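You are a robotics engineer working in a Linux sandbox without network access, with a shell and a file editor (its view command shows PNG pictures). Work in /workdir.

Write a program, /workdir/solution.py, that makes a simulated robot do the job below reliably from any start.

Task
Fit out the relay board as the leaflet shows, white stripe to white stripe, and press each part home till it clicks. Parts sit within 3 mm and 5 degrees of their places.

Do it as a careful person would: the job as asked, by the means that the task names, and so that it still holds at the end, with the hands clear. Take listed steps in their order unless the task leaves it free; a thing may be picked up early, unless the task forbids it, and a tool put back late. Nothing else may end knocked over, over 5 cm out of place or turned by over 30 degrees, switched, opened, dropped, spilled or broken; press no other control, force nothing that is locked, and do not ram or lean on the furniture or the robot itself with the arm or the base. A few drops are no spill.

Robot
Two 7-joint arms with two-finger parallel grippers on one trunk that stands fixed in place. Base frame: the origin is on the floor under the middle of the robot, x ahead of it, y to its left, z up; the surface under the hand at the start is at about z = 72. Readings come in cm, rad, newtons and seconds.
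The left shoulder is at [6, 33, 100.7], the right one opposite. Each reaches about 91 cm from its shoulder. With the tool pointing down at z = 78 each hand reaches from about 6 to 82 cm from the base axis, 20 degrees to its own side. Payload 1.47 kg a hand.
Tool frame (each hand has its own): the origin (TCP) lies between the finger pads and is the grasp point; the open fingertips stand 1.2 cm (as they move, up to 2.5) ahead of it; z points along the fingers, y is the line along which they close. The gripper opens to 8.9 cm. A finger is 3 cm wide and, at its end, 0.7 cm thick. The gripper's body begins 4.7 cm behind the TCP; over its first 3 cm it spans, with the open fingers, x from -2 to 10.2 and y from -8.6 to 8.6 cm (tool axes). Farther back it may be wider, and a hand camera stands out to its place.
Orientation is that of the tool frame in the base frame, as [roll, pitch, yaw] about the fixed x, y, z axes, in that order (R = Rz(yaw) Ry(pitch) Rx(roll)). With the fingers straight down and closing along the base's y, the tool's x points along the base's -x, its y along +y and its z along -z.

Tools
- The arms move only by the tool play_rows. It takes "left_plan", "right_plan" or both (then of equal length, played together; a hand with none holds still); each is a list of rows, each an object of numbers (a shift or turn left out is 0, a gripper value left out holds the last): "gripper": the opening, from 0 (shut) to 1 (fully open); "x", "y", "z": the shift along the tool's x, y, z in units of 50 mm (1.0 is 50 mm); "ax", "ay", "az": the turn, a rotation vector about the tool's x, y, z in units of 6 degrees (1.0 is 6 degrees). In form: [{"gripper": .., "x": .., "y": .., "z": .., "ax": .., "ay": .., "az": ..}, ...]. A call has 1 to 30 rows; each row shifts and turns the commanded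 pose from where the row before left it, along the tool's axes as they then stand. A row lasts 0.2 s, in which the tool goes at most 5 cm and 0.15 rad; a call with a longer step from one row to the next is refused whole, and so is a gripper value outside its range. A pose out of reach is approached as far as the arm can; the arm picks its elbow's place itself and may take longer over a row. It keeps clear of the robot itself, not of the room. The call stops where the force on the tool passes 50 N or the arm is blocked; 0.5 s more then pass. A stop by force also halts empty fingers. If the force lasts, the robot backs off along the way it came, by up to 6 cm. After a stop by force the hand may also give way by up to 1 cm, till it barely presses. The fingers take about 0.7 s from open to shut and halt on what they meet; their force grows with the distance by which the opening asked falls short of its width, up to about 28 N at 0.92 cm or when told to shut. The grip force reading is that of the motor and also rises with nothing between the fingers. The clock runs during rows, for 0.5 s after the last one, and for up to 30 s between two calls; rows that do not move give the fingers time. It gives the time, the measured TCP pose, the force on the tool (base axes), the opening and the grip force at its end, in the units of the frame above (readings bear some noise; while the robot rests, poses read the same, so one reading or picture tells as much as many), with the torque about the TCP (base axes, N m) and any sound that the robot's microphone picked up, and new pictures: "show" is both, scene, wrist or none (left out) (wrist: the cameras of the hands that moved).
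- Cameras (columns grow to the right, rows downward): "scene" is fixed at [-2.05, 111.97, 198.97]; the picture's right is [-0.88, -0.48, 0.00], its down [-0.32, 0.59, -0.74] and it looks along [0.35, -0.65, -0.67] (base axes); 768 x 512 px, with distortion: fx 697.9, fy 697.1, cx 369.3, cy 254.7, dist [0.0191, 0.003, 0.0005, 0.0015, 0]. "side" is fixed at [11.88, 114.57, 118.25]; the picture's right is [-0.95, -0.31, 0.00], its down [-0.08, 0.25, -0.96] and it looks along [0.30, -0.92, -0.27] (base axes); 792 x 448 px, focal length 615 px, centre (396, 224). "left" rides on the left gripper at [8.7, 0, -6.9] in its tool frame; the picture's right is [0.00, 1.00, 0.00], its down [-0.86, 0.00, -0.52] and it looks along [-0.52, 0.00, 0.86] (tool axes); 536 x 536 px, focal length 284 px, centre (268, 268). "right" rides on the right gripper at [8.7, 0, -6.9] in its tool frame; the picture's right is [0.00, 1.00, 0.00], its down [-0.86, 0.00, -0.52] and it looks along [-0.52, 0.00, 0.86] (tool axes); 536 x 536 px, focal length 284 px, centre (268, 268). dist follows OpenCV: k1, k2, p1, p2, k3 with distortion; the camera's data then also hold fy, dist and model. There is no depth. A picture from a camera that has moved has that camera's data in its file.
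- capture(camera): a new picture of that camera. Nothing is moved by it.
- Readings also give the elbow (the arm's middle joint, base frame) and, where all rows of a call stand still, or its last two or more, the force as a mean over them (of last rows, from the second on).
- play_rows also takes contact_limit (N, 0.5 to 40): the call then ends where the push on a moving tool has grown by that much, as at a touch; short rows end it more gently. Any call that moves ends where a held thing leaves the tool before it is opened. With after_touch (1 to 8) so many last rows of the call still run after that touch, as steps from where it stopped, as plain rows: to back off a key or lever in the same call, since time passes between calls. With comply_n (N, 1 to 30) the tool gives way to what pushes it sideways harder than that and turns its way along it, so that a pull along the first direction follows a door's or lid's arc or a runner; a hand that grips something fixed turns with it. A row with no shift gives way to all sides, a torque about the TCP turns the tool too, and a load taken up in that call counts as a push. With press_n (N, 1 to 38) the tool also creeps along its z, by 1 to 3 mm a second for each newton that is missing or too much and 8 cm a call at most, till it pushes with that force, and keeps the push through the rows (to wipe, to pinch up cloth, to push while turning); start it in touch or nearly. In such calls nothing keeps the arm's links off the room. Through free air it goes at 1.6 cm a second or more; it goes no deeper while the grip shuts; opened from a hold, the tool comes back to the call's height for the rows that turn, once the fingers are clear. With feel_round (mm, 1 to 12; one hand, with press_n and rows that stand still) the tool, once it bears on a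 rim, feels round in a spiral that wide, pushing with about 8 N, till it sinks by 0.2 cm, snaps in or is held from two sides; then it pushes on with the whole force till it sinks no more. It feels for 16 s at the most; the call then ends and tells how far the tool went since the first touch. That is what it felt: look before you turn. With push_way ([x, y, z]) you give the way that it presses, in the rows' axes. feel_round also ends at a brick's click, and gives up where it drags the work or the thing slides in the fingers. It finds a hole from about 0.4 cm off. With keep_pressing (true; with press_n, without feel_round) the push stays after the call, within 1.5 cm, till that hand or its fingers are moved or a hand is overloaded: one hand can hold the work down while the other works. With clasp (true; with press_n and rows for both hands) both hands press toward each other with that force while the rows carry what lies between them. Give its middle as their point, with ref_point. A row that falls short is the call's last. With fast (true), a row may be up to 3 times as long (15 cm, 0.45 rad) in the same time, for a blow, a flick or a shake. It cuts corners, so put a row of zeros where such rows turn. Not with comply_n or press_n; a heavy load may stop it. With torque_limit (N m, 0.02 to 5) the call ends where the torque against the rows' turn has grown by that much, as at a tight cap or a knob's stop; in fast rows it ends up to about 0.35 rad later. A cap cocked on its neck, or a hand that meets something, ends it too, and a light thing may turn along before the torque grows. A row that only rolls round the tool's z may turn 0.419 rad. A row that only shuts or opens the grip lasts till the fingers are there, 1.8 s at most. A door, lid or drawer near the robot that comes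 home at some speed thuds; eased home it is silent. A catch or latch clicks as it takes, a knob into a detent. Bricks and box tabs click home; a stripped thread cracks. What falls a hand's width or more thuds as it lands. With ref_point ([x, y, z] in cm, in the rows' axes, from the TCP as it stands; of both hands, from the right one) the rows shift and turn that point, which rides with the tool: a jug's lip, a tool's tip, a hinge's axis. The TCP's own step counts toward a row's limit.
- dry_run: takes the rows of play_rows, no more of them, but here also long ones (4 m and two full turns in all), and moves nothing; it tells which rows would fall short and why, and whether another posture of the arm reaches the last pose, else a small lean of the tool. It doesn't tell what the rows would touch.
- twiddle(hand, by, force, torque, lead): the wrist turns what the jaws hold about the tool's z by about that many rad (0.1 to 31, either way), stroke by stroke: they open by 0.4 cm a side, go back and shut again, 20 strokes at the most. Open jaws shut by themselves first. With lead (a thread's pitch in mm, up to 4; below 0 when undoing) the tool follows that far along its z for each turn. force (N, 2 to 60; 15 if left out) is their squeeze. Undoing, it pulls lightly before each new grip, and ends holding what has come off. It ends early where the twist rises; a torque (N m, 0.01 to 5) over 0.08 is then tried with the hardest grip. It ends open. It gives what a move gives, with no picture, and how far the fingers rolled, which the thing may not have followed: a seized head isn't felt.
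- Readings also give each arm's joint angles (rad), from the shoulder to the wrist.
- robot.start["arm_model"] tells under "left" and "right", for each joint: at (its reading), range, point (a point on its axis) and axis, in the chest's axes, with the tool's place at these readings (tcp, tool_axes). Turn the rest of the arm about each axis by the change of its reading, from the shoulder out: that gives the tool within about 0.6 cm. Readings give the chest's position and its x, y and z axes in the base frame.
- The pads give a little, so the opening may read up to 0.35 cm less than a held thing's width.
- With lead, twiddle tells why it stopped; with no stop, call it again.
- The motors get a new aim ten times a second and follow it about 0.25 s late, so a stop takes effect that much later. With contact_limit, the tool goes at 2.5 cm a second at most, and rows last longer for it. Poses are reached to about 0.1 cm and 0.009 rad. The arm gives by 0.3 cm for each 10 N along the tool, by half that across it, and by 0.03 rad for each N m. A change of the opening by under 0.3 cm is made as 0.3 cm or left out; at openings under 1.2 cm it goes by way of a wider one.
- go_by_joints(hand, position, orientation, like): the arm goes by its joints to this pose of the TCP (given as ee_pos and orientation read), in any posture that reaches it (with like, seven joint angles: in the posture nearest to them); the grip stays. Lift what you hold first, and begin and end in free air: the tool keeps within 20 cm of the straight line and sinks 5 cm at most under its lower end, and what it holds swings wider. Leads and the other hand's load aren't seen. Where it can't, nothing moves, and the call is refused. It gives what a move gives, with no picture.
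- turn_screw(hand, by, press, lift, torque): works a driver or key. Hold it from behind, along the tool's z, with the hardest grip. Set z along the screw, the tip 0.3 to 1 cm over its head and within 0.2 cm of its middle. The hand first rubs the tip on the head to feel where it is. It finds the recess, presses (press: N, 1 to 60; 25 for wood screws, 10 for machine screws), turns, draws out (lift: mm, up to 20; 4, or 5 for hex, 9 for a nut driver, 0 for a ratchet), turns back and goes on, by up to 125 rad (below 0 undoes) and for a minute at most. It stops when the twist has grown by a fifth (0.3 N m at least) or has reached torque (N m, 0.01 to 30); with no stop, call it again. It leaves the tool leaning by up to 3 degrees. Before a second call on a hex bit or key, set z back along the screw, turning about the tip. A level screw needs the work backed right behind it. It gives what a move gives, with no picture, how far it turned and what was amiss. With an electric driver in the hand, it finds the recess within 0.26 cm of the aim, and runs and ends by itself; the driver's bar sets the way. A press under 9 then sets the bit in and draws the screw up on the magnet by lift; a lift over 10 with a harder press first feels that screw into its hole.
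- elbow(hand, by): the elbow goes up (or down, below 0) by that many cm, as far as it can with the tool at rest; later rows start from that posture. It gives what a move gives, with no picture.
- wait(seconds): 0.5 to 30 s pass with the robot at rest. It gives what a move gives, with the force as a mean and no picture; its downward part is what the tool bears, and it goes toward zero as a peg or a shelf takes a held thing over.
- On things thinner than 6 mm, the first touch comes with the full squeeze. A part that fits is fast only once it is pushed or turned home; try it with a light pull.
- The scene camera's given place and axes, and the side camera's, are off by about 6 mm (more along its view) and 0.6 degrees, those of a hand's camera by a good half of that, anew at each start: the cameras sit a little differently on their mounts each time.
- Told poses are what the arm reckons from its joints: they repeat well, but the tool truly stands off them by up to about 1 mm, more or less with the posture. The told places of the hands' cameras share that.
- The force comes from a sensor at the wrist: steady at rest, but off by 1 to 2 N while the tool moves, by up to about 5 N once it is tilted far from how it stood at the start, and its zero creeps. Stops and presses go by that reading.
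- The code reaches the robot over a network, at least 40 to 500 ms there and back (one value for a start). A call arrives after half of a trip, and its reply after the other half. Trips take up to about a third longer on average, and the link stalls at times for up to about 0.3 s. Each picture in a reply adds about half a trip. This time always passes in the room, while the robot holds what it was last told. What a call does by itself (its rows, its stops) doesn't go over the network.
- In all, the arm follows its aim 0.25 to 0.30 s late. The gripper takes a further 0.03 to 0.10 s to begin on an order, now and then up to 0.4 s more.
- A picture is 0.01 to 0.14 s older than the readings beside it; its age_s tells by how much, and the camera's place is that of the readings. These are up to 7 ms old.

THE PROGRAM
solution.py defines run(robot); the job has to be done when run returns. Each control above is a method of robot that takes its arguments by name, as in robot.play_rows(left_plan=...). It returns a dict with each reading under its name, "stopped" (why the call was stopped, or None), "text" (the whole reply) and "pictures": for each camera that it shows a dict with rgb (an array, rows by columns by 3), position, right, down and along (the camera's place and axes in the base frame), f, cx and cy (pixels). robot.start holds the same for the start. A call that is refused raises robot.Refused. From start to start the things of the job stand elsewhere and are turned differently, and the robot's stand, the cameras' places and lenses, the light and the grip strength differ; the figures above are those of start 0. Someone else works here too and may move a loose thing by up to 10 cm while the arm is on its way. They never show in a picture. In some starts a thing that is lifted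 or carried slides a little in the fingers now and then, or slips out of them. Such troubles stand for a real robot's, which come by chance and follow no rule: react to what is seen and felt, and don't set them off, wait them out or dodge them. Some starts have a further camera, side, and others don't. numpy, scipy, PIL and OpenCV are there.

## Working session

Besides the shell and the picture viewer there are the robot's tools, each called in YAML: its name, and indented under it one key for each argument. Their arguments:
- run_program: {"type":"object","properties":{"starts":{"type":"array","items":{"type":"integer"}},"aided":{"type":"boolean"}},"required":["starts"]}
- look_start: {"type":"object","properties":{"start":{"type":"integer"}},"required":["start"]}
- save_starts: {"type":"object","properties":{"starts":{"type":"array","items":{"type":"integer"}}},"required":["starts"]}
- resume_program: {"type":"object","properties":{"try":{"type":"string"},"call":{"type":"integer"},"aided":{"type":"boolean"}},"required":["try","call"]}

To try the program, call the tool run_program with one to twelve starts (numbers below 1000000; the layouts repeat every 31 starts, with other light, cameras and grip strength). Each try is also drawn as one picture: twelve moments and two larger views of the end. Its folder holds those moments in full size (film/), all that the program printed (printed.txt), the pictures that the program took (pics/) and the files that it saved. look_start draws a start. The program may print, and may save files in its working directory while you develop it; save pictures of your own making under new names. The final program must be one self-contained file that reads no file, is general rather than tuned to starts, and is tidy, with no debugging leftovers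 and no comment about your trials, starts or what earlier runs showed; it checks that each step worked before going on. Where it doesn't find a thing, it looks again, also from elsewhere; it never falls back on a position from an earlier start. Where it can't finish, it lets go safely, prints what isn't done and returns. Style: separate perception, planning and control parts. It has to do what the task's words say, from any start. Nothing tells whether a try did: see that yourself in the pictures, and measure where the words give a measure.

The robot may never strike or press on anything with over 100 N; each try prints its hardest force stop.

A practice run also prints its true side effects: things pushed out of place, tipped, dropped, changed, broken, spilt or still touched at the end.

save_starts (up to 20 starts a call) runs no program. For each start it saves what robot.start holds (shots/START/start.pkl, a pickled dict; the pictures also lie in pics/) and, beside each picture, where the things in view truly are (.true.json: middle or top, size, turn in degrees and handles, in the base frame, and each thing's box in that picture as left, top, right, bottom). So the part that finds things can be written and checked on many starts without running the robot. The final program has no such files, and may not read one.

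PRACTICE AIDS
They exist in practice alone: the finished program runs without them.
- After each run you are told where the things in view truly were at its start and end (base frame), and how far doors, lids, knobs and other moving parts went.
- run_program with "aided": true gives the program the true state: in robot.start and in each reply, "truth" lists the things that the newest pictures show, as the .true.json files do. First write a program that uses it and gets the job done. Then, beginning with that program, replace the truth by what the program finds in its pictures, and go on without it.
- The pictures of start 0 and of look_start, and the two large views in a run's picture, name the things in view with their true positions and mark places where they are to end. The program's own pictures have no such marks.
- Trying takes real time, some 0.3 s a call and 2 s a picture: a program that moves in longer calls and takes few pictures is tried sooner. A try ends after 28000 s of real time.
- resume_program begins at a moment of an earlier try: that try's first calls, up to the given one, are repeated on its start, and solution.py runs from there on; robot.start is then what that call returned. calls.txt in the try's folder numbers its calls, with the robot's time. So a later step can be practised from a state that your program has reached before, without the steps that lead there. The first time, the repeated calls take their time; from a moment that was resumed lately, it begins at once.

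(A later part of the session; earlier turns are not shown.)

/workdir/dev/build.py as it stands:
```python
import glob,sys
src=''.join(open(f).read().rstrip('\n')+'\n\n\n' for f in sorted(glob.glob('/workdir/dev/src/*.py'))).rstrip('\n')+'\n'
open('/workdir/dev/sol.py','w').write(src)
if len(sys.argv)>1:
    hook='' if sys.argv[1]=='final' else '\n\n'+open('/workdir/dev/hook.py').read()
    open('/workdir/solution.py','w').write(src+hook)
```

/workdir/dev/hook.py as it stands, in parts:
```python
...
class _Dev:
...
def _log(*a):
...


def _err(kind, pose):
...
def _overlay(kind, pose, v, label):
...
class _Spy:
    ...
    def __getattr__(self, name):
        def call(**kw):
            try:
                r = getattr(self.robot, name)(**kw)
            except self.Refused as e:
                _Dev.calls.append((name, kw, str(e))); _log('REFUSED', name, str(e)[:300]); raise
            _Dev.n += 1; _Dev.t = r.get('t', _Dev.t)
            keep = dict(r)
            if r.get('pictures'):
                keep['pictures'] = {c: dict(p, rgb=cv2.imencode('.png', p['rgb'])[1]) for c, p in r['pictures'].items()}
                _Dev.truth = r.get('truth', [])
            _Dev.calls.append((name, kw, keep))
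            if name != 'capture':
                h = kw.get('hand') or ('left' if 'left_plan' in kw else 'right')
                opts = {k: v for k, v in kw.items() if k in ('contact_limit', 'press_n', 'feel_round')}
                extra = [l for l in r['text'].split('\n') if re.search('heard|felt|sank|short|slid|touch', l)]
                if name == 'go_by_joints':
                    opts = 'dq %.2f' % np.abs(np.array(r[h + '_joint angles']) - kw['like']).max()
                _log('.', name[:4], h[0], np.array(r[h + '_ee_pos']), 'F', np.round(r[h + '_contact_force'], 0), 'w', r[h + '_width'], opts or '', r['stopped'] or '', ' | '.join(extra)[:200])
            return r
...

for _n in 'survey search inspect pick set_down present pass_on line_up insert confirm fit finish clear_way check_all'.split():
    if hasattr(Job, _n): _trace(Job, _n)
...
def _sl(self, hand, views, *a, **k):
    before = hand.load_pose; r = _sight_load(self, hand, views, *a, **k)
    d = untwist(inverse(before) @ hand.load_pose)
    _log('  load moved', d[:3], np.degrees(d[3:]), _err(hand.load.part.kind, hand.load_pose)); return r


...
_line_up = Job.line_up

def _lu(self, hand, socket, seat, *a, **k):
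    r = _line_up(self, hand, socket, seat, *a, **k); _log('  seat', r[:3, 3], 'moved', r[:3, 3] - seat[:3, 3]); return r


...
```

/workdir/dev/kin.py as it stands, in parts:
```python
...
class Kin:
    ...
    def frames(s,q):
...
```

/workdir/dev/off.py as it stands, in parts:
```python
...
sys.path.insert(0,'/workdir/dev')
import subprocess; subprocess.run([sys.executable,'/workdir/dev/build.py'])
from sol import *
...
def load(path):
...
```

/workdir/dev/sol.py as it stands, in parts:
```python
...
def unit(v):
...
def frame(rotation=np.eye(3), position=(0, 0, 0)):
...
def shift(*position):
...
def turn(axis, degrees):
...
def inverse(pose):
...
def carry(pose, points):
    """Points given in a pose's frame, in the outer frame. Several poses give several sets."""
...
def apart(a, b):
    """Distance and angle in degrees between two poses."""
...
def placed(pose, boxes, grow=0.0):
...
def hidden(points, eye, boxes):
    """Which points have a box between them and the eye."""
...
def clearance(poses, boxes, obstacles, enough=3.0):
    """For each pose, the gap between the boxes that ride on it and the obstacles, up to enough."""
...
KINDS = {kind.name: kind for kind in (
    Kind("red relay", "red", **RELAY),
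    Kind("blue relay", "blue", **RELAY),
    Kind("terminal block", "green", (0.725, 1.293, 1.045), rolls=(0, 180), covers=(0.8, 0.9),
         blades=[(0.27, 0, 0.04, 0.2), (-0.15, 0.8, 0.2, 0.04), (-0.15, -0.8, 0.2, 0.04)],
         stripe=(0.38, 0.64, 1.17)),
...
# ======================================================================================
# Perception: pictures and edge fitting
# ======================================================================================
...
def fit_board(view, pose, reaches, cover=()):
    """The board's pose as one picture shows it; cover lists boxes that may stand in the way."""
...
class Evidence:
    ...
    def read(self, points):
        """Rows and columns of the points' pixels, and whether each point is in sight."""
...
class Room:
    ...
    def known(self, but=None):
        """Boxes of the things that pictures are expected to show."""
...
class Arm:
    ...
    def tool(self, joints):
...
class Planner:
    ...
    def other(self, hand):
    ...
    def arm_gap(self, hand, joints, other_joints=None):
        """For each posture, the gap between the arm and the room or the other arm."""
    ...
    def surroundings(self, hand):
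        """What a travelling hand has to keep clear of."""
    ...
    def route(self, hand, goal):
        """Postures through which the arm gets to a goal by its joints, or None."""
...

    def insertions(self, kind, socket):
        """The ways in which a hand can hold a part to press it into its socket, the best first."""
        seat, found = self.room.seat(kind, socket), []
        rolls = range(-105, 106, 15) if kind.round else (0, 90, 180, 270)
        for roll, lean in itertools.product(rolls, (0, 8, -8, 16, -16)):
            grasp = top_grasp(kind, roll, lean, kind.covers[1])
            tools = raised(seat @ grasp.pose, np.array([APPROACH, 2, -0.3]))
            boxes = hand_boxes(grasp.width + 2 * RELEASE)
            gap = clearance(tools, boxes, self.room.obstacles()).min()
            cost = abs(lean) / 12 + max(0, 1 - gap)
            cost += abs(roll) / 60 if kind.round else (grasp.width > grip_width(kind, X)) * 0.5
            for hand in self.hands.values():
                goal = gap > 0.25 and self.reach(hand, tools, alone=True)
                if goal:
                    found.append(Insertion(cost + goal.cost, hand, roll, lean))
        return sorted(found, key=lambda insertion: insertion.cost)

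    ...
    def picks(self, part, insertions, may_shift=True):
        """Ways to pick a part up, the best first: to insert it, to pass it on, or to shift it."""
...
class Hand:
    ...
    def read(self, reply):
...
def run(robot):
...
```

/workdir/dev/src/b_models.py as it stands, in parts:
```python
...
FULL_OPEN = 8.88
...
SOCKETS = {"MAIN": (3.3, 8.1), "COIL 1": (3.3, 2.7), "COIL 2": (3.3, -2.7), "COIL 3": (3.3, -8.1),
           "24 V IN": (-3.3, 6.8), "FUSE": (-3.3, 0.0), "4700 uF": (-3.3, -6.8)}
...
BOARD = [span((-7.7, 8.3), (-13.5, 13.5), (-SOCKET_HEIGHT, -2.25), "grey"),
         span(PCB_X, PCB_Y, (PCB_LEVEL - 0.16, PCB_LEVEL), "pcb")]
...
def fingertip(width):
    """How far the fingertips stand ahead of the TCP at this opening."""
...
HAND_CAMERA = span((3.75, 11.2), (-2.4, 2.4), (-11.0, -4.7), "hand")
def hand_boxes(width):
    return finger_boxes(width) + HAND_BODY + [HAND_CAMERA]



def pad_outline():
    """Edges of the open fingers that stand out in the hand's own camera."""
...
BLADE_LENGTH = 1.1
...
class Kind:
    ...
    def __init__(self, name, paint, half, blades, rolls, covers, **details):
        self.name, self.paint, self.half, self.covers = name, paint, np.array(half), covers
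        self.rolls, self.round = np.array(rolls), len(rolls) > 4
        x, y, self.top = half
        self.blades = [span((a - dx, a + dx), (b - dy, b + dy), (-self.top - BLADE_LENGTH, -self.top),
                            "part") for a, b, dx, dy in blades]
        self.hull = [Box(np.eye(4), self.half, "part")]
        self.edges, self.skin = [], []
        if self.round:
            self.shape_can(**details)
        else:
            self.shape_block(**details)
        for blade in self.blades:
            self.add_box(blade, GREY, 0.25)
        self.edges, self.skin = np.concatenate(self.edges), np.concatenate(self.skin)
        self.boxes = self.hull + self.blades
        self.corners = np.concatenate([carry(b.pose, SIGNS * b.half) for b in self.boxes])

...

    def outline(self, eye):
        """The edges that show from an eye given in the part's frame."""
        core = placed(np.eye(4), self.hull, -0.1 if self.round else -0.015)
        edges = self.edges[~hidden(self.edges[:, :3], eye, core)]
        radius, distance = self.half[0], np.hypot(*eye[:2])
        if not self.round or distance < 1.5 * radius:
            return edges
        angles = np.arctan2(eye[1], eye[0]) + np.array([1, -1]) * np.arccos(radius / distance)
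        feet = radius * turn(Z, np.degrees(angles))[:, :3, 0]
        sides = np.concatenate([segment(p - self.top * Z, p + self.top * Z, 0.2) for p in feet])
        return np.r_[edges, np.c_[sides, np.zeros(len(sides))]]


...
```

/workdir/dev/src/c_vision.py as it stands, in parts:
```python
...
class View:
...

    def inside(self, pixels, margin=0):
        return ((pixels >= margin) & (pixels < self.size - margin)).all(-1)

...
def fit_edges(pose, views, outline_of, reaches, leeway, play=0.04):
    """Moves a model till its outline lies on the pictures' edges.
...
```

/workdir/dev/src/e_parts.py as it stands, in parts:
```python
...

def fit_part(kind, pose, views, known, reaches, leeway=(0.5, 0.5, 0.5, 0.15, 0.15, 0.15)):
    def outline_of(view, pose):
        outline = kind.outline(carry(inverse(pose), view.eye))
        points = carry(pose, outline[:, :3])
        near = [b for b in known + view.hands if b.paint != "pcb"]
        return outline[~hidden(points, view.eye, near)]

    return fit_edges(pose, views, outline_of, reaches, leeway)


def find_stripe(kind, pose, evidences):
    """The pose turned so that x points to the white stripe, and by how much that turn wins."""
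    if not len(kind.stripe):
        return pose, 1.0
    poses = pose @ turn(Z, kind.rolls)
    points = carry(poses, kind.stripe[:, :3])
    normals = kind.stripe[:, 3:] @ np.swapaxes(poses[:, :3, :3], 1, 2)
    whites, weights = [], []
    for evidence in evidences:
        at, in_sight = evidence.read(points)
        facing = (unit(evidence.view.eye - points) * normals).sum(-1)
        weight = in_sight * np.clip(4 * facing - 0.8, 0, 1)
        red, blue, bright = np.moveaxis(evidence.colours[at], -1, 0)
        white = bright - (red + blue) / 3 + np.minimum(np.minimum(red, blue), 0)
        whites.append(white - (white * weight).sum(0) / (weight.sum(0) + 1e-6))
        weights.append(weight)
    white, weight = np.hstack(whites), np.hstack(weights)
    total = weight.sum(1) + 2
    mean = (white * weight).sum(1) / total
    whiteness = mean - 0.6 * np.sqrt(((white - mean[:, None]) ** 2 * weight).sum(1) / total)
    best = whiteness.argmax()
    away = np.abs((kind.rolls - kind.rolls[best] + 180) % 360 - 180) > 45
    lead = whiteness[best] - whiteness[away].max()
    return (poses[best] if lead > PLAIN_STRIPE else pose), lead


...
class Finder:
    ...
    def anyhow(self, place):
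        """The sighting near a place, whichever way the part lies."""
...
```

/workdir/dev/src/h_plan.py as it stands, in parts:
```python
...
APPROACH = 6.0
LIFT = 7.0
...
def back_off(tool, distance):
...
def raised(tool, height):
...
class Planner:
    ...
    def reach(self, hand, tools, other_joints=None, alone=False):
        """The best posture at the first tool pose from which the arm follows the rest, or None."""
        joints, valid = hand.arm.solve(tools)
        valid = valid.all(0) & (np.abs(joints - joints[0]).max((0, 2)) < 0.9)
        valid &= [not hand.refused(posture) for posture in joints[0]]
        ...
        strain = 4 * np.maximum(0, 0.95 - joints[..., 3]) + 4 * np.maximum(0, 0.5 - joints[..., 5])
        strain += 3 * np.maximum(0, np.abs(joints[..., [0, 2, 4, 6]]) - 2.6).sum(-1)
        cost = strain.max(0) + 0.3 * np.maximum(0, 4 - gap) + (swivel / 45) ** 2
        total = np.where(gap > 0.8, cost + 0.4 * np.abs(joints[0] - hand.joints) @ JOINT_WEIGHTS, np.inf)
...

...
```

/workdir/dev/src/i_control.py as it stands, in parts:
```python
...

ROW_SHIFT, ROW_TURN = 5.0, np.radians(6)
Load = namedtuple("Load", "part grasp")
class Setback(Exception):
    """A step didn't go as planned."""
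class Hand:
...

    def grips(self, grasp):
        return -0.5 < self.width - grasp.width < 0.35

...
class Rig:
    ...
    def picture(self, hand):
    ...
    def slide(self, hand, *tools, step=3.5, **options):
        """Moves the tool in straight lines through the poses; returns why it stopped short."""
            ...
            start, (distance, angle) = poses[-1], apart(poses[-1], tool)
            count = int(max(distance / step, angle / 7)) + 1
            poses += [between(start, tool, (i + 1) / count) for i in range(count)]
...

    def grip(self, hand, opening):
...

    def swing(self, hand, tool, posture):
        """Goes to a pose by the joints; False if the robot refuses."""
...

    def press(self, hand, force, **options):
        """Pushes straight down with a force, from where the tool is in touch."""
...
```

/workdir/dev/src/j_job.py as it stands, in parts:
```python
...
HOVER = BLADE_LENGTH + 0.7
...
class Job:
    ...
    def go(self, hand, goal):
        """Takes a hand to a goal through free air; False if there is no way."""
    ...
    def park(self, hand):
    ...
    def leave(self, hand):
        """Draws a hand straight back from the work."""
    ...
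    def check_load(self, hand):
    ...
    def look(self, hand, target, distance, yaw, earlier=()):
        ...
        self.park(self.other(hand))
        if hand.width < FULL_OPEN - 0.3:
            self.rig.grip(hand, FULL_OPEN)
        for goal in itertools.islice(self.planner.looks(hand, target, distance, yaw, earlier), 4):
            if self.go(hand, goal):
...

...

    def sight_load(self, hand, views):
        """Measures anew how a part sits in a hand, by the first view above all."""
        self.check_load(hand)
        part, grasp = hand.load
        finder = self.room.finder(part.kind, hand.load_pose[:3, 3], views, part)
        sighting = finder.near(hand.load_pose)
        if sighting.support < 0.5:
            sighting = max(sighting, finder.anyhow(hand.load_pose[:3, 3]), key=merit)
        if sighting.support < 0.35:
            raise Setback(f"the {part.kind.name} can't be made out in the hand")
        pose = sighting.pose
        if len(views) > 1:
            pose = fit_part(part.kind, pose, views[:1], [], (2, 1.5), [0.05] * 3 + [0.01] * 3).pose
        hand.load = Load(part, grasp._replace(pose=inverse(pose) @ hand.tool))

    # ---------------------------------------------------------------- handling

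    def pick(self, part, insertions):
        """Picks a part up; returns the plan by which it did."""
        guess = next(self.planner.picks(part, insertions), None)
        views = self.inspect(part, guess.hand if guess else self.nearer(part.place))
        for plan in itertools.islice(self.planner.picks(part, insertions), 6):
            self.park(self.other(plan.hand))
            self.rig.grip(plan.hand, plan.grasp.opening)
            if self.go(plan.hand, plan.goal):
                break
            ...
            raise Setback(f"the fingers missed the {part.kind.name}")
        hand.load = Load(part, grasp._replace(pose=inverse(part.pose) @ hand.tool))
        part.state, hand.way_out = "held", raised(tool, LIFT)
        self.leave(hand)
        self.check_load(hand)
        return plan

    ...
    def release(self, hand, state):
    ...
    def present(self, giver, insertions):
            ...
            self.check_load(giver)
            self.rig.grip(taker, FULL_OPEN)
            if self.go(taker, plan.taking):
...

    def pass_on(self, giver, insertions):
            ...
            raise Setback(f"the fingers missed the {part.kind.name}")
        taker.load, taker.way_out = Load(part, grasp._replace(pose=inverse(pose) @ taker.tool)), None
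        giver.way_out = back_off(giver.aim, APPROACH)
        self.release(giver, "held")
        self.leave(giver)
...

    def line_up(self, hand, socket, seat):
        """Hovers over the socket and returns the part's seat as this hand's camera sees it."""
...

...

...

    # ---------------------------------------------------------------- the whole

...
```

```bash
cd /workdir/dev; cat > replay.py <<'EOF'
"""replay(run, stop): re-executes a run's program on its recorded replies; returns (module, frames)."""
import pickle,sys,types,os,glob,cv2,numpy as np
class Stop(BaseException): pass
class Fake:
    class Refused(Exception): pass
    def __init__(s,C,stop): s.C=C;s.i=1;s.n=0;s.stop=stop;s.start=C[0][2]
    def __getattr__(s,name):
        def call(**kw):
            if s.n>=s.stop or s.i>=len(s.C): raise Stop
            n,k,r=s.C[s.i];s.i+=1
            if n!=name: print('DIVERGED at',s.n,n,name);raise Stop
            if isinstance(r,str): raise s.Refused(r)
            s.n+=1
            if r.get('pictures'): r=dict(r,pictures={c:dict(p,rgb=cv2.imdecode(p['rgb'],1)) for c,p in r['pictures'].items()})
            return r
        return call
def replay(run,stop=1e9,new=False,patch=None):
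    d=glob.glob('/workdir/runs/%s*'%run)[0]
    C=pickle.load(open(d+'/calls.pkl','rb'))
    src=open('/workdir/dev/sol.py').read()+open('/workdir/dev/hook.py').read() if new else open(d+'/solution.py').read()
    m=types.ModuleType('m');sys.modules['m']=m;exec(compile(src,'m','exec'),m.__dict__)
    if patch: patch(m)
    os.makedirs('/tmp/rp',exist_ok=True);cwd=os.getcwd();os.chdir('/tmp/rp');frames={}
    try: m.run(Fake(C,stop),False)
    except Stop:
        tb=sys.exc_info()[2]
        while tb: frames[tb.tb_frame.f_code.co_name]=dict(tb.tb_frame.f_locals);tb=tb.tb_next
    os.chdir(cwd)
    return m,frames
def upgrade(m,job,*extra):
    """Swaps in the current source for the replayed objects."""
    import subprocess;subprocess.run([sys.executable,'/workdir/dev/build.py'])
    old=m.KINDS;dev=m._Dev
    exec(compile(open('/workdir/dev/sol.py').read(),'m','exec'),m.__dict__)
    for o in (job,job.room,job.planner,job.rig,*job.hands,*[h.arm for h in job.hands],*job.room.parts,*extra): o.__class__=getattr(m,type(o).__name__)
    for p in job.room.parts: p.kind=m.KINDS[p.kind.name]
    job.other=job.planner.other
EOF
cat > r1.py <<'EOF'
from replay import *
m,f=replay('009_start0',108);globals().update({k:v for k,v in m.__dict__.items() if k[:2]!='__'})
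job=f['pick']['self'];P=job.planner;part=f['pick']['part'];ins=f['pick']['insertions']
for plan in itertools.islice(P.picks(part,ins),5):
    h=plan.hand;print(h.name,h.joints,plan.goal.joints,h.tool[:3,3],plan.goal.tool[:3,3],P.route(h,plan.goal))
    js=np.linspace(h.joints,plan.goal.joints,12);t=h.arm.tool(js)
    print(clearance(t,h.boxes,P.surroundings(h)),P.arm_gap(h,js,P.other(h).joints),t[:,2,3])
EOF
python r1.py
```

```text
left [-1.85 -0.73  2.77  1.53  0.36  0.73 -2.68] [-2.54 -1.04 -2.52  1.07 -0.48  1.17  1.7 ] [ 42.53 -23.16  82.2 ] [ 45.28 -23.3   80.74] None
[ 3.    3.    3.    3.    3.    3.    3.    3.    3.    3.   -2.39  2.99] [ 3.16 16.2  18.76 18.77 18.79 18.82 18.85 18.88 11.86 -6.01 -5.42  2.69] [ 82.25  92.69 110.93 132.93 153.37 167.02 170.12 161.5  143.04 119.35  96.56  80.74]
left [-1.85 -0.73  2.77  1.53  0.36  0.73 -2.68] [-2.5  -1.03 -2.52  1.08 -0.58  1.18  1.78] [ 42.53 -23.16  82.2 ] [ 44.66 -23.69  80.69] None
[ 3.    3.    3.    3.    3.    3.    3.    3.    3.    3.   -2.01  3.  ] [ 3.16 16.07 18.76 18.77 18.79 18.81 18.84 18.87 11.89 -6.   -5.33  0.88] [ 82.25  92.69 110.96 132.98 153.39 166.91 169.77 160.85 142.15 118.4   95.88  80.69]
left [-1.85 -0.73  2.77  1.53  0.36  0.73 -2.68] [-2.57 -1.05 -2.53  1.05 -0.39  1.17  1.63] [ 42.53 -23.16  82.2 ] [ 45.94 -22.89  80.82] None
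[ 3.    3.    3.    3.    3.    3.    3.    3.    3.    3.   -2.76  2.97] [ 3.16 16.28 18.76 18.78 18.8  18.82 18.85 18.89 11.74 -6.8  -5.14  4.06] [ 82.25  92.69 110.93 132.93 153.43 167.21 170.51 162.12 143.85 120.18  97.17  80.82]
left [-1.85 -0.73  2.77  1.53  0.36  0.73 -2.68] [ 0.85  0.83  0.18  1.32 -0.17  0.91  1.62] [ 42.53 -23.16  82.2 ] [ 44.3  -23.12  80.86] [array([-1.78,  0.22,  2.6 ,  2.32, -0.11,  0.81, -2.58]), array([ 0.85,  0.83,  0.18,  1.32, -0.17,  0.91,  1.62])]
[ 3.   -2.31 -2.53  3.    3.    3.    3.    3.    3.    3.    3.    3.  ] [ 3.16 -2.29 -4.86 -1.3   7.09 12.83 15.2  14.63 12.65  7.01  4.06  1.84] [ 82.25  95.62 108.99 120.6  128.88 132.76 131.75 126.09 116.64 104.8   92.29  80.86]
left [-1.85 -0.73  2.77  1.53  0.36  0.73 -2.68] [-2.54 -0.9  -2.63  1.3  -0.37  0.95  1.68] [ 42.53 -23.16  82.2 ] [ 44.94 -22.72  80.9 ] None
[ 3.    3.    3.    3.    3.    3.    3.    3.    3.    3.   -0.98  2.94] [ 3.16 16.81 18.76 18.77 18.79 18.82 18.85 18.88 13.4  -4.3  -4.85  4.47] [ 82.25  93.04 111.48 133.2  152.84 165.39 167.49 158.35 140.08 117.21  95.6   80.9 ]
```

```bash
cd /workdir/dev; python - <<'EOF'
import re
def sub(f,a,b,n=1):
    s=open('src/'+f).read();assert s.count(a)>=1,(f,a);open('src/'+f,'w').write(s.replace(a,b) if n==0 else s.replace(a,b,n))
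sub('h_plan.py',"""        strain += 3 * np.maximum(0, np.abs(joints[..., [0, 2, 4, 6]]) - 2.6).sum(-1)
""","""        strain += 3 * np.maximum(0, np.abs(joints[..., [0, 2, 4, 6]]) - [2.6, 1.8, 2.6, 2.6]).sum(-1)
""")
sub('c_vision.py',"""    def inside(self, pixels, margin=0):""","""    def at_depth(self, seen, expected, doubt=np.inf):
        \"\"\"A seen point, slid along its ray by up to doubt to the distance of an expected one.\"\"\"
        ray = unit(seen - self.eye)
        return seen + ray * np.clip((expected - seen) @ ray, -doubt, doubt)

    def inside(self, pixels, margin=0):""")
sub('e_parts.py',"""def find_stripe(""","""def pad_frame(kind, pose, closing):
    \"\"\"A frame in a pinched part whose y is square to the two faces that lie on the pads.\"\"\"
    x, y, _ = closing @ pose[:3, :3]
    roll = np.degrees(np.arctan2(-x, y))
    return turn(Z, roll if kind.round else 90 * np.round(roll / 90))


def settled(kind, pose, tool):
    \"\"\"The pose that a part takes when the pads of this tool shut on it.\"\"\"
    closing = tool[:3, 1]
    across = (pose @ pad_frame(kind, pose, closing))[:3, 1]
    squared = Rotation.align_vectors(closing, across)[0].as_matrix() @ pose[:3, :3]
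    return frame(squared, pose[:3, 3] + closing * ((tool - pose)[:3, 3] @ closing))


def fit_pinched(kind, pose, tool, views):
    \"\"\"Fits a part that lies flat on both pads; one with a narrow rim may rock between them.\"\"\"
    pads = pad_frame(kind, pose, tool[:3, 1])

    def outline_of(view, pose):
        outline = visible_outline(kind, pose @ inverse(pads), view, [])
        return np.c_[outline[:, :3] @ pads[:3, :3], outline[:, 3:6] @ pads[:3, :3], outline[:, 6]]

    start = frame(settled(kind, pose, tool)[:3, :3], pose[:3, 3]) @ pads
    leeway = [0.3, 0.3, 0.3, 0.03 if kind.rocks else 0.004, 0.03, 0.05 if kind.round else 0.003]
    fit = fit_edges(start, views, outline_of, (3, 2, 1.5), leeway)
    return fit._replace(pose=fit.pose @ inverse(pads))


def find_stripe(""")
sub('e_parts.py',"""def fit_part(kind, pose, views, known, reaches, leeway=(0.5, 0.5, 0.5, 0.15, 0.15, 0.15)):
    def outline_of(view, pose):
        outline = kind.outline(carry(inverse(pose), view.eye))
        points = carry(pose, outline[:, :3])
        near = [b for b in known + view.hands if b.paint != "pcb"]
        return outline[~hidden(points, view.eye, near)]

    return fit_edges(pose, views, outline_of, reaches, leeway)
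""","""def visible_outline(kind, pose, view, known):
    outline = kind.outline(carry(inverse(pose), view.eye))
    cover = [box for box in known + view.hands if box.paint != "pcb"]
    return outline[~hidden(carry(pose, outline[:, :3]), view.eye, cover)]


def fit_part(kind, pose, views, known, reaches, leeway=(0.5, 0.5, 0.5, 0.15, 0.15, 0.15)):
    return fit_edges(pose, views, lambda view, pose: visible_outline(kind, pose, view, known),
                     reaches, leeway)
""")
sub('b_models.py',"""        self.rolls, self.round = np.array(rolls), len(rolls) > 4
""","""        self.rolls, self.round, self.rocks = np.array(rolls), len(rolls) > 4, "rim" in details
""")
sub('b_models.py',"""    def outline(self, eye):""","""    def nearest(self, pose, expected):
        \"\"\"The pose, or its twin if the part has no stripe and that is nearer to what is expected.\"\"\"
        twins = [pose] if len(self.stripe) else pose @ turn(Z, self.rolls)
        return min(twins, key=lambda twin: apart(twin, expected)[1])

    def outline(self, eye):""")
sub('b_models.py',"[HAND_CAMERA]\n\n\n\n","[HAND_CAMERA]\n\n\n")
s=open('src/j_job.py').read()
a=s.index("    def sight_load(");b=s.index("    # ---------------------------------------------------------------- handling")
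s=s[:a]+'''    def sight_load(self, hand, views):
        """Measures anew how a part sits in a hand, by the first view above all."""
        self.check_load(hand)
        (part, grasp), expected = hand.load, hand.load_pose
        kind, place = part.kind, expected[:3, 3]
        finder = self.room.finder(kind, place, views, part)
        sighting = finder.near(expected)
        if sighting.support < 0.5:
            sighting = max(sighting, finder.anyhow(place), key=merit)
        if sighting.support < 0.35:
            raise Setback(f"the {kind.name} can't be made out in the hand")
        seen = kind.nearest(sighting.pose, expected)
        starts = [seen] + [expected] * int(apart(seen, expected)[1] < 20)
        fit = max((fit_pinched(kind, start, hand.tool, views) for start in starts),
                  key=lambda fit: fit.support)
        pose = fit.pose if fit.support > sighting.support - 0.15 else seen
        if len(views) > 1:
            pose = fit_part(kind, pose, views[:1], [], (2, 1.5), [0.05] * 3 + [0.003] * 3).pose
        else:
            pose = frame(pose[:3, :3], views[0].at_depth(pose[:3, 3], place, 0.4))
        hand.load = Load(part, grasp._replace(pose=inverse(pose) @ hand.tool))

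'''+s[b:]
s=s.replace("""        hand.load = Load(part, grasp._replace(pose=inverse(part.pose) @ hand.tool))
        part.state, hand.way_out = "held", raised(tool, LIFT)
        self.leave(hand)
""","""        hand.take(part, grasp, part.pose)
        if self.rig.slide(hand, raised(tool, 1.5), step=0.5, contact_limit=12):
            self.release(hand, "loose")
            raise Setback(f"the {part.kind.name} is caught on something")
        hand.way_out = raised(tool, LIFT)
        self.leave(hand)
""")
s=s.replace("""        taker.load, taker.way_out = Load(part, grasp._replace(pose=inverse(pose) @ taker.tool)), None
        giver.way_out = back_off(giver.aim, APPROACH)
""","""        taker.take(part, grasp, pose)
        taker.way_out, giver.way_out = None, back_off(giver.aim, APPROACH)
""")
a=s.index("    def line_up(");b=s.index("    # ---------------------------------------------------------------- the whole")
s=s[:a]+'''    def line_up(self, hand, socket):
        """Hovers over the socket and returns the part's seat as this hand's camera sees it."""
        kind = hand.load.part.kind
        seat = self.room.seat(kind, socket)
        if self.rig.slide(hand, raised(seat @ hand.load.grasp.pose, HOVER), step=1.5, contact_limit=6):
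            raise Setback(f"something is in the way above {socket}")
        view = self.rig.picture(hand)
        self.sight_load(hand, [view])
        cover = self.room.known()[len(BOARD):] + placed(hand.load_pose, kind.boxes)
        fit = fit_board(view, self.room.board, (5, 3, 2, 1.5), cover)
        if fit.support < 0.4:
            return seat
        mouth, seen = (carry(board, np.r_[SOCKETS[socket], 0]) for board in (self.room.board, fit.pose))
        return shift(view.at_depth(seen, mouth) - mouth) @ seat

    def insert(self, hand, socket):
        """Sets the held part's blades into the socket and presses it home."""
        part, grasp = hand.load
        self.park(self.other(hand))
        tools = raised(self.room.seat(part.kind, socket) @ grasp.pose, np.array([APPROACH, 2, -0.3]))
        if not self.go(hand, self.planner.reach(hand, tools)):
            raise Setback(f"there is no way to {socket}")
        self.check_load(hand)
        hand.way_out, self.rig.clicked = tools[0], False
        for _ in range(4):
            seat = self.line_up(hand, socket)
            tool = seat @ hand.load.grasp.pose
            if apart(tool, tools[2])[1] > 20:
                raise Setback(f"the {part.kind.name} sits badly in the hand")
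            self.rig.slide(hand, raised(tool, HOVER - 0.2))
            self.rig.slide(hand, raised(tool, -0.3), step=0.2, contact_limit=3.5)
            self.check_load(hand)
            if not self.rig.clicked:
                self.rig.press(hand, 24, feel_round=3.5)
            entered = hand.tool[2, 3] - tool[2, 3] < 0.65 * BLADE_LENGTH
            if entered and not self.rig.clicked:
                self.rig.press(hand, 32, comply_n=2)
            if entered or self.rig.clicked:
                break
            self.rig.slide(hand, raised(hand.tool, 0.8))
        else:
            raise Setback(f"the {part.kind.name} doesn't go into {socket}")
        hand.way_out = raised(hand.tool, APPROACH)
        self.release(hand, "loose")
        self.leave(hand)
        if not self.rig.clicked:
            self.press_top(hand, part, socket)
        part.state, part.pose = "seated", self.room.seat(part.kind, socket)

    def press_top(self, hand, part, socket):
        """Presses a part that stands in its socket home with the shut fingertips."""
        sighting = self.room.finder(part.kind, part.place, [self.rig.picture(hand)], part).near(part.pose)
        seat = self.room.seat(part.kind, socket)
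        part.pose = part.kind.nearest(sighting.pose, seat)
        if sighting.support < 0.4 or apart(part.pose, seat)[1] > 20:
            raise Setback(f"the {part.kind.name} stands badly in {socket}")
        top = carry(seat, part.kind.top * Z)
        tool = frame(hand.aim[:3, :3], top - fingertip(0) * hand.aim[:3, 2])
        self.rig.grip(hand, 0)
        hand.way_out = raised(tool, APPROACH)
        self.rig.slide(hand, raised(tool, 2.0), raised(tool, -0.3), step=0.3, contact_limit=4)
        self.rig.press(hand, 32, comply_n=2)
        proud = hand.tool[2, 3] - tool[2, 3]
        self.leave(hand)
        if not self.rig.clicked and abs(proud) > 0.2:
            raise Setback(f"the {part.kind.name} doesn't click into {socket}")

'''+s[b:]
open('src/j_job.py','w').write(s)
sub('j_job.py',"""            self.rig.grip(plan.hand, plan.grasp.opening)
            if self.go""","""            self.rig.open(plan.hand, plan.grasp.opening)
            if self.go""")
sub('j_job.py',"""        if hand.width < FULL_OPEN - 0.3:
            self.rig.grip(hand, FULL_OPEN)
""","""        self.rig.open(hand, FULL_OPEN)
""")
sub('j_job.py',"self.rig.grip(taker, FULL_OPEN)","self.rig.open(taker, FULL_OPEN)")
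sub('i_control.py',"""    def swing(""","""    def open(self, hand, opening):
        if abs(hand.width - opening) > 0.15:
            self.grip(hand, opening)

    def swing(""")
sub('i_control.py',"""    def grips(""","""    def take(self, part, grasp, pose):
        \"\"\"Notes that the fingers have shut on a part that lay at this pose.\"\"\"
        in_hand = inverse(settled(part.kind, pose, self.tool)) @ self.tool
        self.load, part.state = Load(part, grasp._replace(pose=in_hand)), "held"

    def grips(""")
sub('i_control.py',"count = int(max(distance / step, angle / 7)) + 1","count = min(int(max(distance / step, angle / 7)) + 1, MOST_ROWS // len(tools))")
sub('i_control.py',"ROW_SHIFT, ROW_TURN = 5.0, np.radians(6)","ROW_SHIFT, ROW_TURN, MOST_ROWS = 5.0, np.radians(6), 30")
h=open('hook.py').read()
h=h.replace("""def _lu(self, hand, socket, seat, *a, **k):
    r = _line_up(self, hand, socket, seat, *a, **k); _log('  seat', r[:3, 3], 'moved', r[:3, 3] - seat[:3, 3]); return r""",
"""def _lu(self, hand, socket):
    r = _line_up(self, hand, socket); _log('  seat', r[:3, 3], 'moved', r[:3, 3] - self.room.seat(hand.load.part.kind, socket)[:3, 3], 'toolz %.2f' % (r @ hand.load.grasp.pose)[2, 3]); return r""")
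h=h.replace("clear_way check_all","clear_way check_all press_top").replace("r['stopped'] or ''","(r['stopped'] or '')[:90]")
h=h.replace("_err(hand.load.part.kind, hand.load_pose)); return r","_err(hand.load.part.kind, hand.load_pose))\n    _overlay(hand.load.part.kind, hand.load_pose, views[0], '%d load' % _Dev.n); return r")
open('hook.py','w').write(h)
EOF
python build.py dev; python - <<'EOF'
import sys;sys.path.insert(0,'/workdir/dev')
from replay import *
m,f=replay('009_start0',61)
job=f['insert']['self'];print(list(f))
EOF
```

```text
['replay', 'run', 'g', 'fit', 'insert', 'slide', 'play', 'call']
```

run_program:
  starts: [1,2,3,15]
  aided: true

```text
start 1: the program ran to its end; ended at 793 s after 369 calls; force stops 0; side effects: none; picture: runs/016_start1/film.png
truly, at the start (base frame, cm): red relay middle [68.9, -17.9, 73.4], turned -8.0 degrees; blue relay middle [65.2, 11.3, 73.9], turned 90.0 degrees; blue relay middle [70.2, 13.1, 73.5], turned 82.0 degrees; blue relay middle [63.8, -38.3, 73.4], turned 52.0 degrees; terminal block middle [45.9, -2.4, 72.7], turned 65.0 degrees; yellow fuse middle [70.6, 2.8, 72.8], turned 121.0 degrees; large capacitor middle [61.4, -17.3, 73.5], turned -84.0 degrees; left parts holder middle [58.0, 20.5, 72.8], turned -90.0 degrees; right parts holder middle [58.0, -24.5, 72.8], turned -90.0 degrees; new coil middle [56.5, 42.5, 74.5], turned -65.0 degrees
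truly, at the end (base frame, cm): red relay middle [64.5, 6.1, 75.5], turned -90.0 degrees; blue relay middle [64.5, -4.7, 75.5], turned -90.0 degrees; blue relay middle [64.5, -10.1, 75.5], turned -90.0 degrees; blue relay middle [64.5, 0.7, 75.5], turned -90.0 degrees; terminal block middle [57.9, 4.8, 75.2], turned -90.0 degrees; yellow fuse middle [57.9, -2.0, 75.2], turned 90.0 degrees; large capacitor middle [61.4, -17.3, 73.5], turned -84.0 degrees; new coil middle [56.5, 42.5, 74.5], turned -65.0 degrees; right parts holder middle [58.0, -24.5, 72.8], turned -90.0 degrees; left parts holder middle [58.0, 20.5, 72.8], turned -90.0 degrees
MAIN: the right arm didn't get where it was sent: stopped (right hand): the held thing left the tool; the commanded pose is now the measured one; trying again
MAIN: the red relay sits badly in the hand; trying again
COIL 1: the right arm didn't get where it was sent: stopped (right hand): the held thing left the tool; the commanded pose is now the measured one; trying again
COIL 3: the left arm didn't get where it was sent: stopped (left hand): the held thing left the tool; the commanded pose is now the measured one; trying again
4700 uF: there is no way to take the capacitor; trying again
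4700 uF: there is no way to take the capacitor; trying again
4700 uF: there is no way to take the capacitor; trying again
4700 uF: there is no way to take the capacitor; trying again
4700 uF: there is no way to take the capacitor; trying again
4700 uF: there is no way to take the capacitor; trying again
4700 uF: there is no way to take the capacitor; trying again
4700 uF: there is no way to take the capacitor; trying again
4700 uF: there is no way to take the capacitor; trying again
Not done: capacitor into 4700 uF

start 2: the program ran to its end; ended at 659 s after 299 calls; force stops 0; side effects: none; picture: runs/016_start2/film.png
truly, at the start (base frame, cm): red relay middle [47.2, -12.8, 73.4], turned 57.0 degrees; blue relay middle [51.1, 11.1, 73.4], turned 27.0 degrees; blue relay middle [71.2, -14.6, 73.9], turned -90.0 degrees; blue relay middle [52.1, 3.5, 73.4], turned -149.0 degrees; terminal block middle [53.4, -3.1, 72.7], turned -37.0 degrees; yellow fuse middle [73.1, 34.2, 72.5], turned -157.0 degrees; large capacitor middle [44.3, -5.3, 73.5], turned 141.0 degrees; right parts holder middle [63.0, -24.5, 72.8], turned -90.0 degrees; left parts holder middle [63.0, 20.5, 72.8], turned -90.0 degrees; new coil middle [61.5, 42.5, 74.5], turned -65.0 degrees
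truly, at the end (base frame, cm): red relay middle [69.5, 6.1, 75.5], turned -90.0 degrees; blue relay middle [69.5, -4.6, 75.5], turned -90.0 degrees; blue relay middle [69.5, -10.1, 75.5], turned -90.0 degrees; blue relay middle [69.4, 0.7, 75.5], turned -90.0 degrees; terminal block middle [62.9, 4.8, 75.2], turned -90.0 degrees; yellow fuse middle [62.9, -1.9, 75.2], turned -90.0 degrees; large capacitor middle [62.9, -8.8, 76.1], turned -90.0 degrees; new coil middle [61.5, 42.5, 74.5], turned -65.0 degrees; right parts holder middle [63.0, -24.5, 72.8], turned -90.0 degrees; left parts holder middle [63.0, 20.5, 72.8], turned -90.0 degrees; star knob middle [61.2, 65.0, 80.3], turned -90.0 degrees
COIL 3: there is no way to COIL 3; trying again
4700 uF: the left arm didn't get where it was sent: stopped (left hand): the held thing left the tool; the commanded pose is now the measured one; trying again
All parts are pressed home.

start 3: the program ran to its end; ended at 774 s after 285 calls; force stops 0; side effects: none; picture: runs/016_start3/film.png
truly, at the start (base frame, cm): red relay middle [69.1, -22.0, 73.4], turned -85.0 degrees; blue relay middle [48.5, 2.3, 73.4], turned 161.0 degrees; blue relay middle [37.0, 19.3, 73.4], turned 126.0 degrees; blue relay middle [48.8, -10.3, 73.4], turned 148.0 degrees; terminal block middle [53.3, 11.6, 73.1], turned -79.0 degrees; yellow fuse middle [71.2, -7.7, 72.5], turned 166.0 degrees; large capacitor middle [63.6, -17.0, 73.5], turned -98.0 degrees; left parts holder middle [58.0, 20.5, 72.8], turned -90.0 degrees; right parts holder middle [58.0, -24.5, 72.8], turned -90.0 degrees; new coil middle [56.5, 42.5, 74.5], turned -65.0 degrees
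truly, at the end (base frame, cm): red relay middle [64.6, 6.1, 75.5], turned -90.0 degrees; blue relay middle [64.5, 0.7, 75.5], turned -90.0 degrees; blue relay middle [64.5, -10.0, 75.5], turned -90.0 degrees; blue relay middle [64.5, -4.6, 75.5], turned -90.0 degrees; terminal block middle [57.9, 4.8, 75.2], turned -90.0 degrees; yellow fuse middle [71.2, -7.7, 72.5], turned 166.0 degrees; large capacitor middle [63.6, -17.0, 73.5], turned -98.0 degrees; new coil middle [56.5, 42.5, 74.5], turned -65.0 degrees; right parts holder middle [58.0, -24.5, 72.8], turned -90.0 degrees; left parts holder middle [58.0, 20.5, 72.8], turned -90.0 degrees; star knob middle [56.2, 65.0, 80.3], turned -90.0 degrees; coil clamp middle [61.5, 65.0, 79.9], turned -90.0 degrees
FUSE: there is no way to take the fuse; trying again
FUSE: there is no way to take the fuse; trying again
FUSE: there is no way to take the fuse; trying again
FUSE: there is no way to take the fuse; trying again
FUSE: there is no way to take the fuse; trying again
FUSE: there is no way to take the fuse; trying again
FUSE: there is no way to take the fuse; trying again
FUSE: there is no way to take the fuse; trying again
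FUSE: there is no way to take the fuse; trying again
4700 uF: there is no way to take the capacitor; trying again
4700 uF: there is no way to take the capacitor; trying again
4700 uF: there is no way to take the capacitor; trying again
4700 uF: there is no way to take the capacitor; trying again
4700 uF: there is no way to take the capacitor; trying again
4700 uF: there is no way to take the capacitor; trying again
4700 uF: there is no way to take the capacitor; trying again
4700 uF: there is no way to take the capacitor; trying again
4700 uF: there is no way to take the capacitor; trying again
Not done: fuse into FUSE
Not done: capacitor into 4700 uF

start 15: the program ran to its end; ended at 863 s after 379 calls; force stops 0; side effects: none; picture: runs/016_start15/film.png
truly, at the start (base frame, cm): red relay middle [54.7, -36.8, 73.4], turned -163.0 degrees; blue relay middle [50.3, 6.8, 73.4], turned 165.0 degrees; blue relay middle [56.9, 0.9, 73.4], turned 173.0 degrees; blue relay middle [53.1, -8.9, 73.4], turned -13.0 degrees; terminal block middle [53.2, 24.9, 72.7], turned 176.0 degrees; yellow fuse middle [75.8, 14.8, 72.5], turned -127.0 degrees; large capacitor middle [77.8, -17.0, 73.5], turned -39.0 degrees; left parts holder middle [63.0, 20.5, 72.8], turned -90.0 degrees; right parts holder middle [63.0, -24.5, 72.8], turned -90.0 degrees; new coil middle [61.5, 42.5, 74.5], turned -65.0 degrees; leaflet middle [90.5, 1.2, 85.3], turned -94.0 degrees
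truly, at the end (base frame, cm): red relay middle [69.5, 6.1, 75.5], turned -90.0 degrees; blue relay middle [69.5, -10.1, 75.5], turned -90.0 degrees; blue relay middle [69.5, 0.7, 75.5], turned -90.0 degrees; blue relay middle [69.5, -4.7, 75.5], turned -90.0 degrees; terminal block middle [62.9, 4.8, 75.2], turned -89.0 degrees; yellow fuse middle [62.9, -2.0, 75.2], turned -90.0 degrees; large capacitor middle [62.9, -8.8, 76.1], turned -91.0 degrees; new coil middle [61.5, 42.5, 74.5], turned -65.0 degrees; right parts holder middle [63.0, -24.5, 72.8], turned -90.0 degrees; left parts holder middle [63.0, 20.5, 72.8], turned -90.0 degrees
MAIN: the right arm didn't get where it was sent: stopped (right hand): the held thing left the tool; the commanded pose is now the measured one; trying again
COIL 1: the blue relay isn't where it was; trying again
4700 uF: the capacitor isn't where it was; trying again
4700 uF: the right arm didn't get where it was sent: stopped (right hand): the held thing left the tool; the commanded pose is now the measured one; trying again
All parts are pressed home.
```

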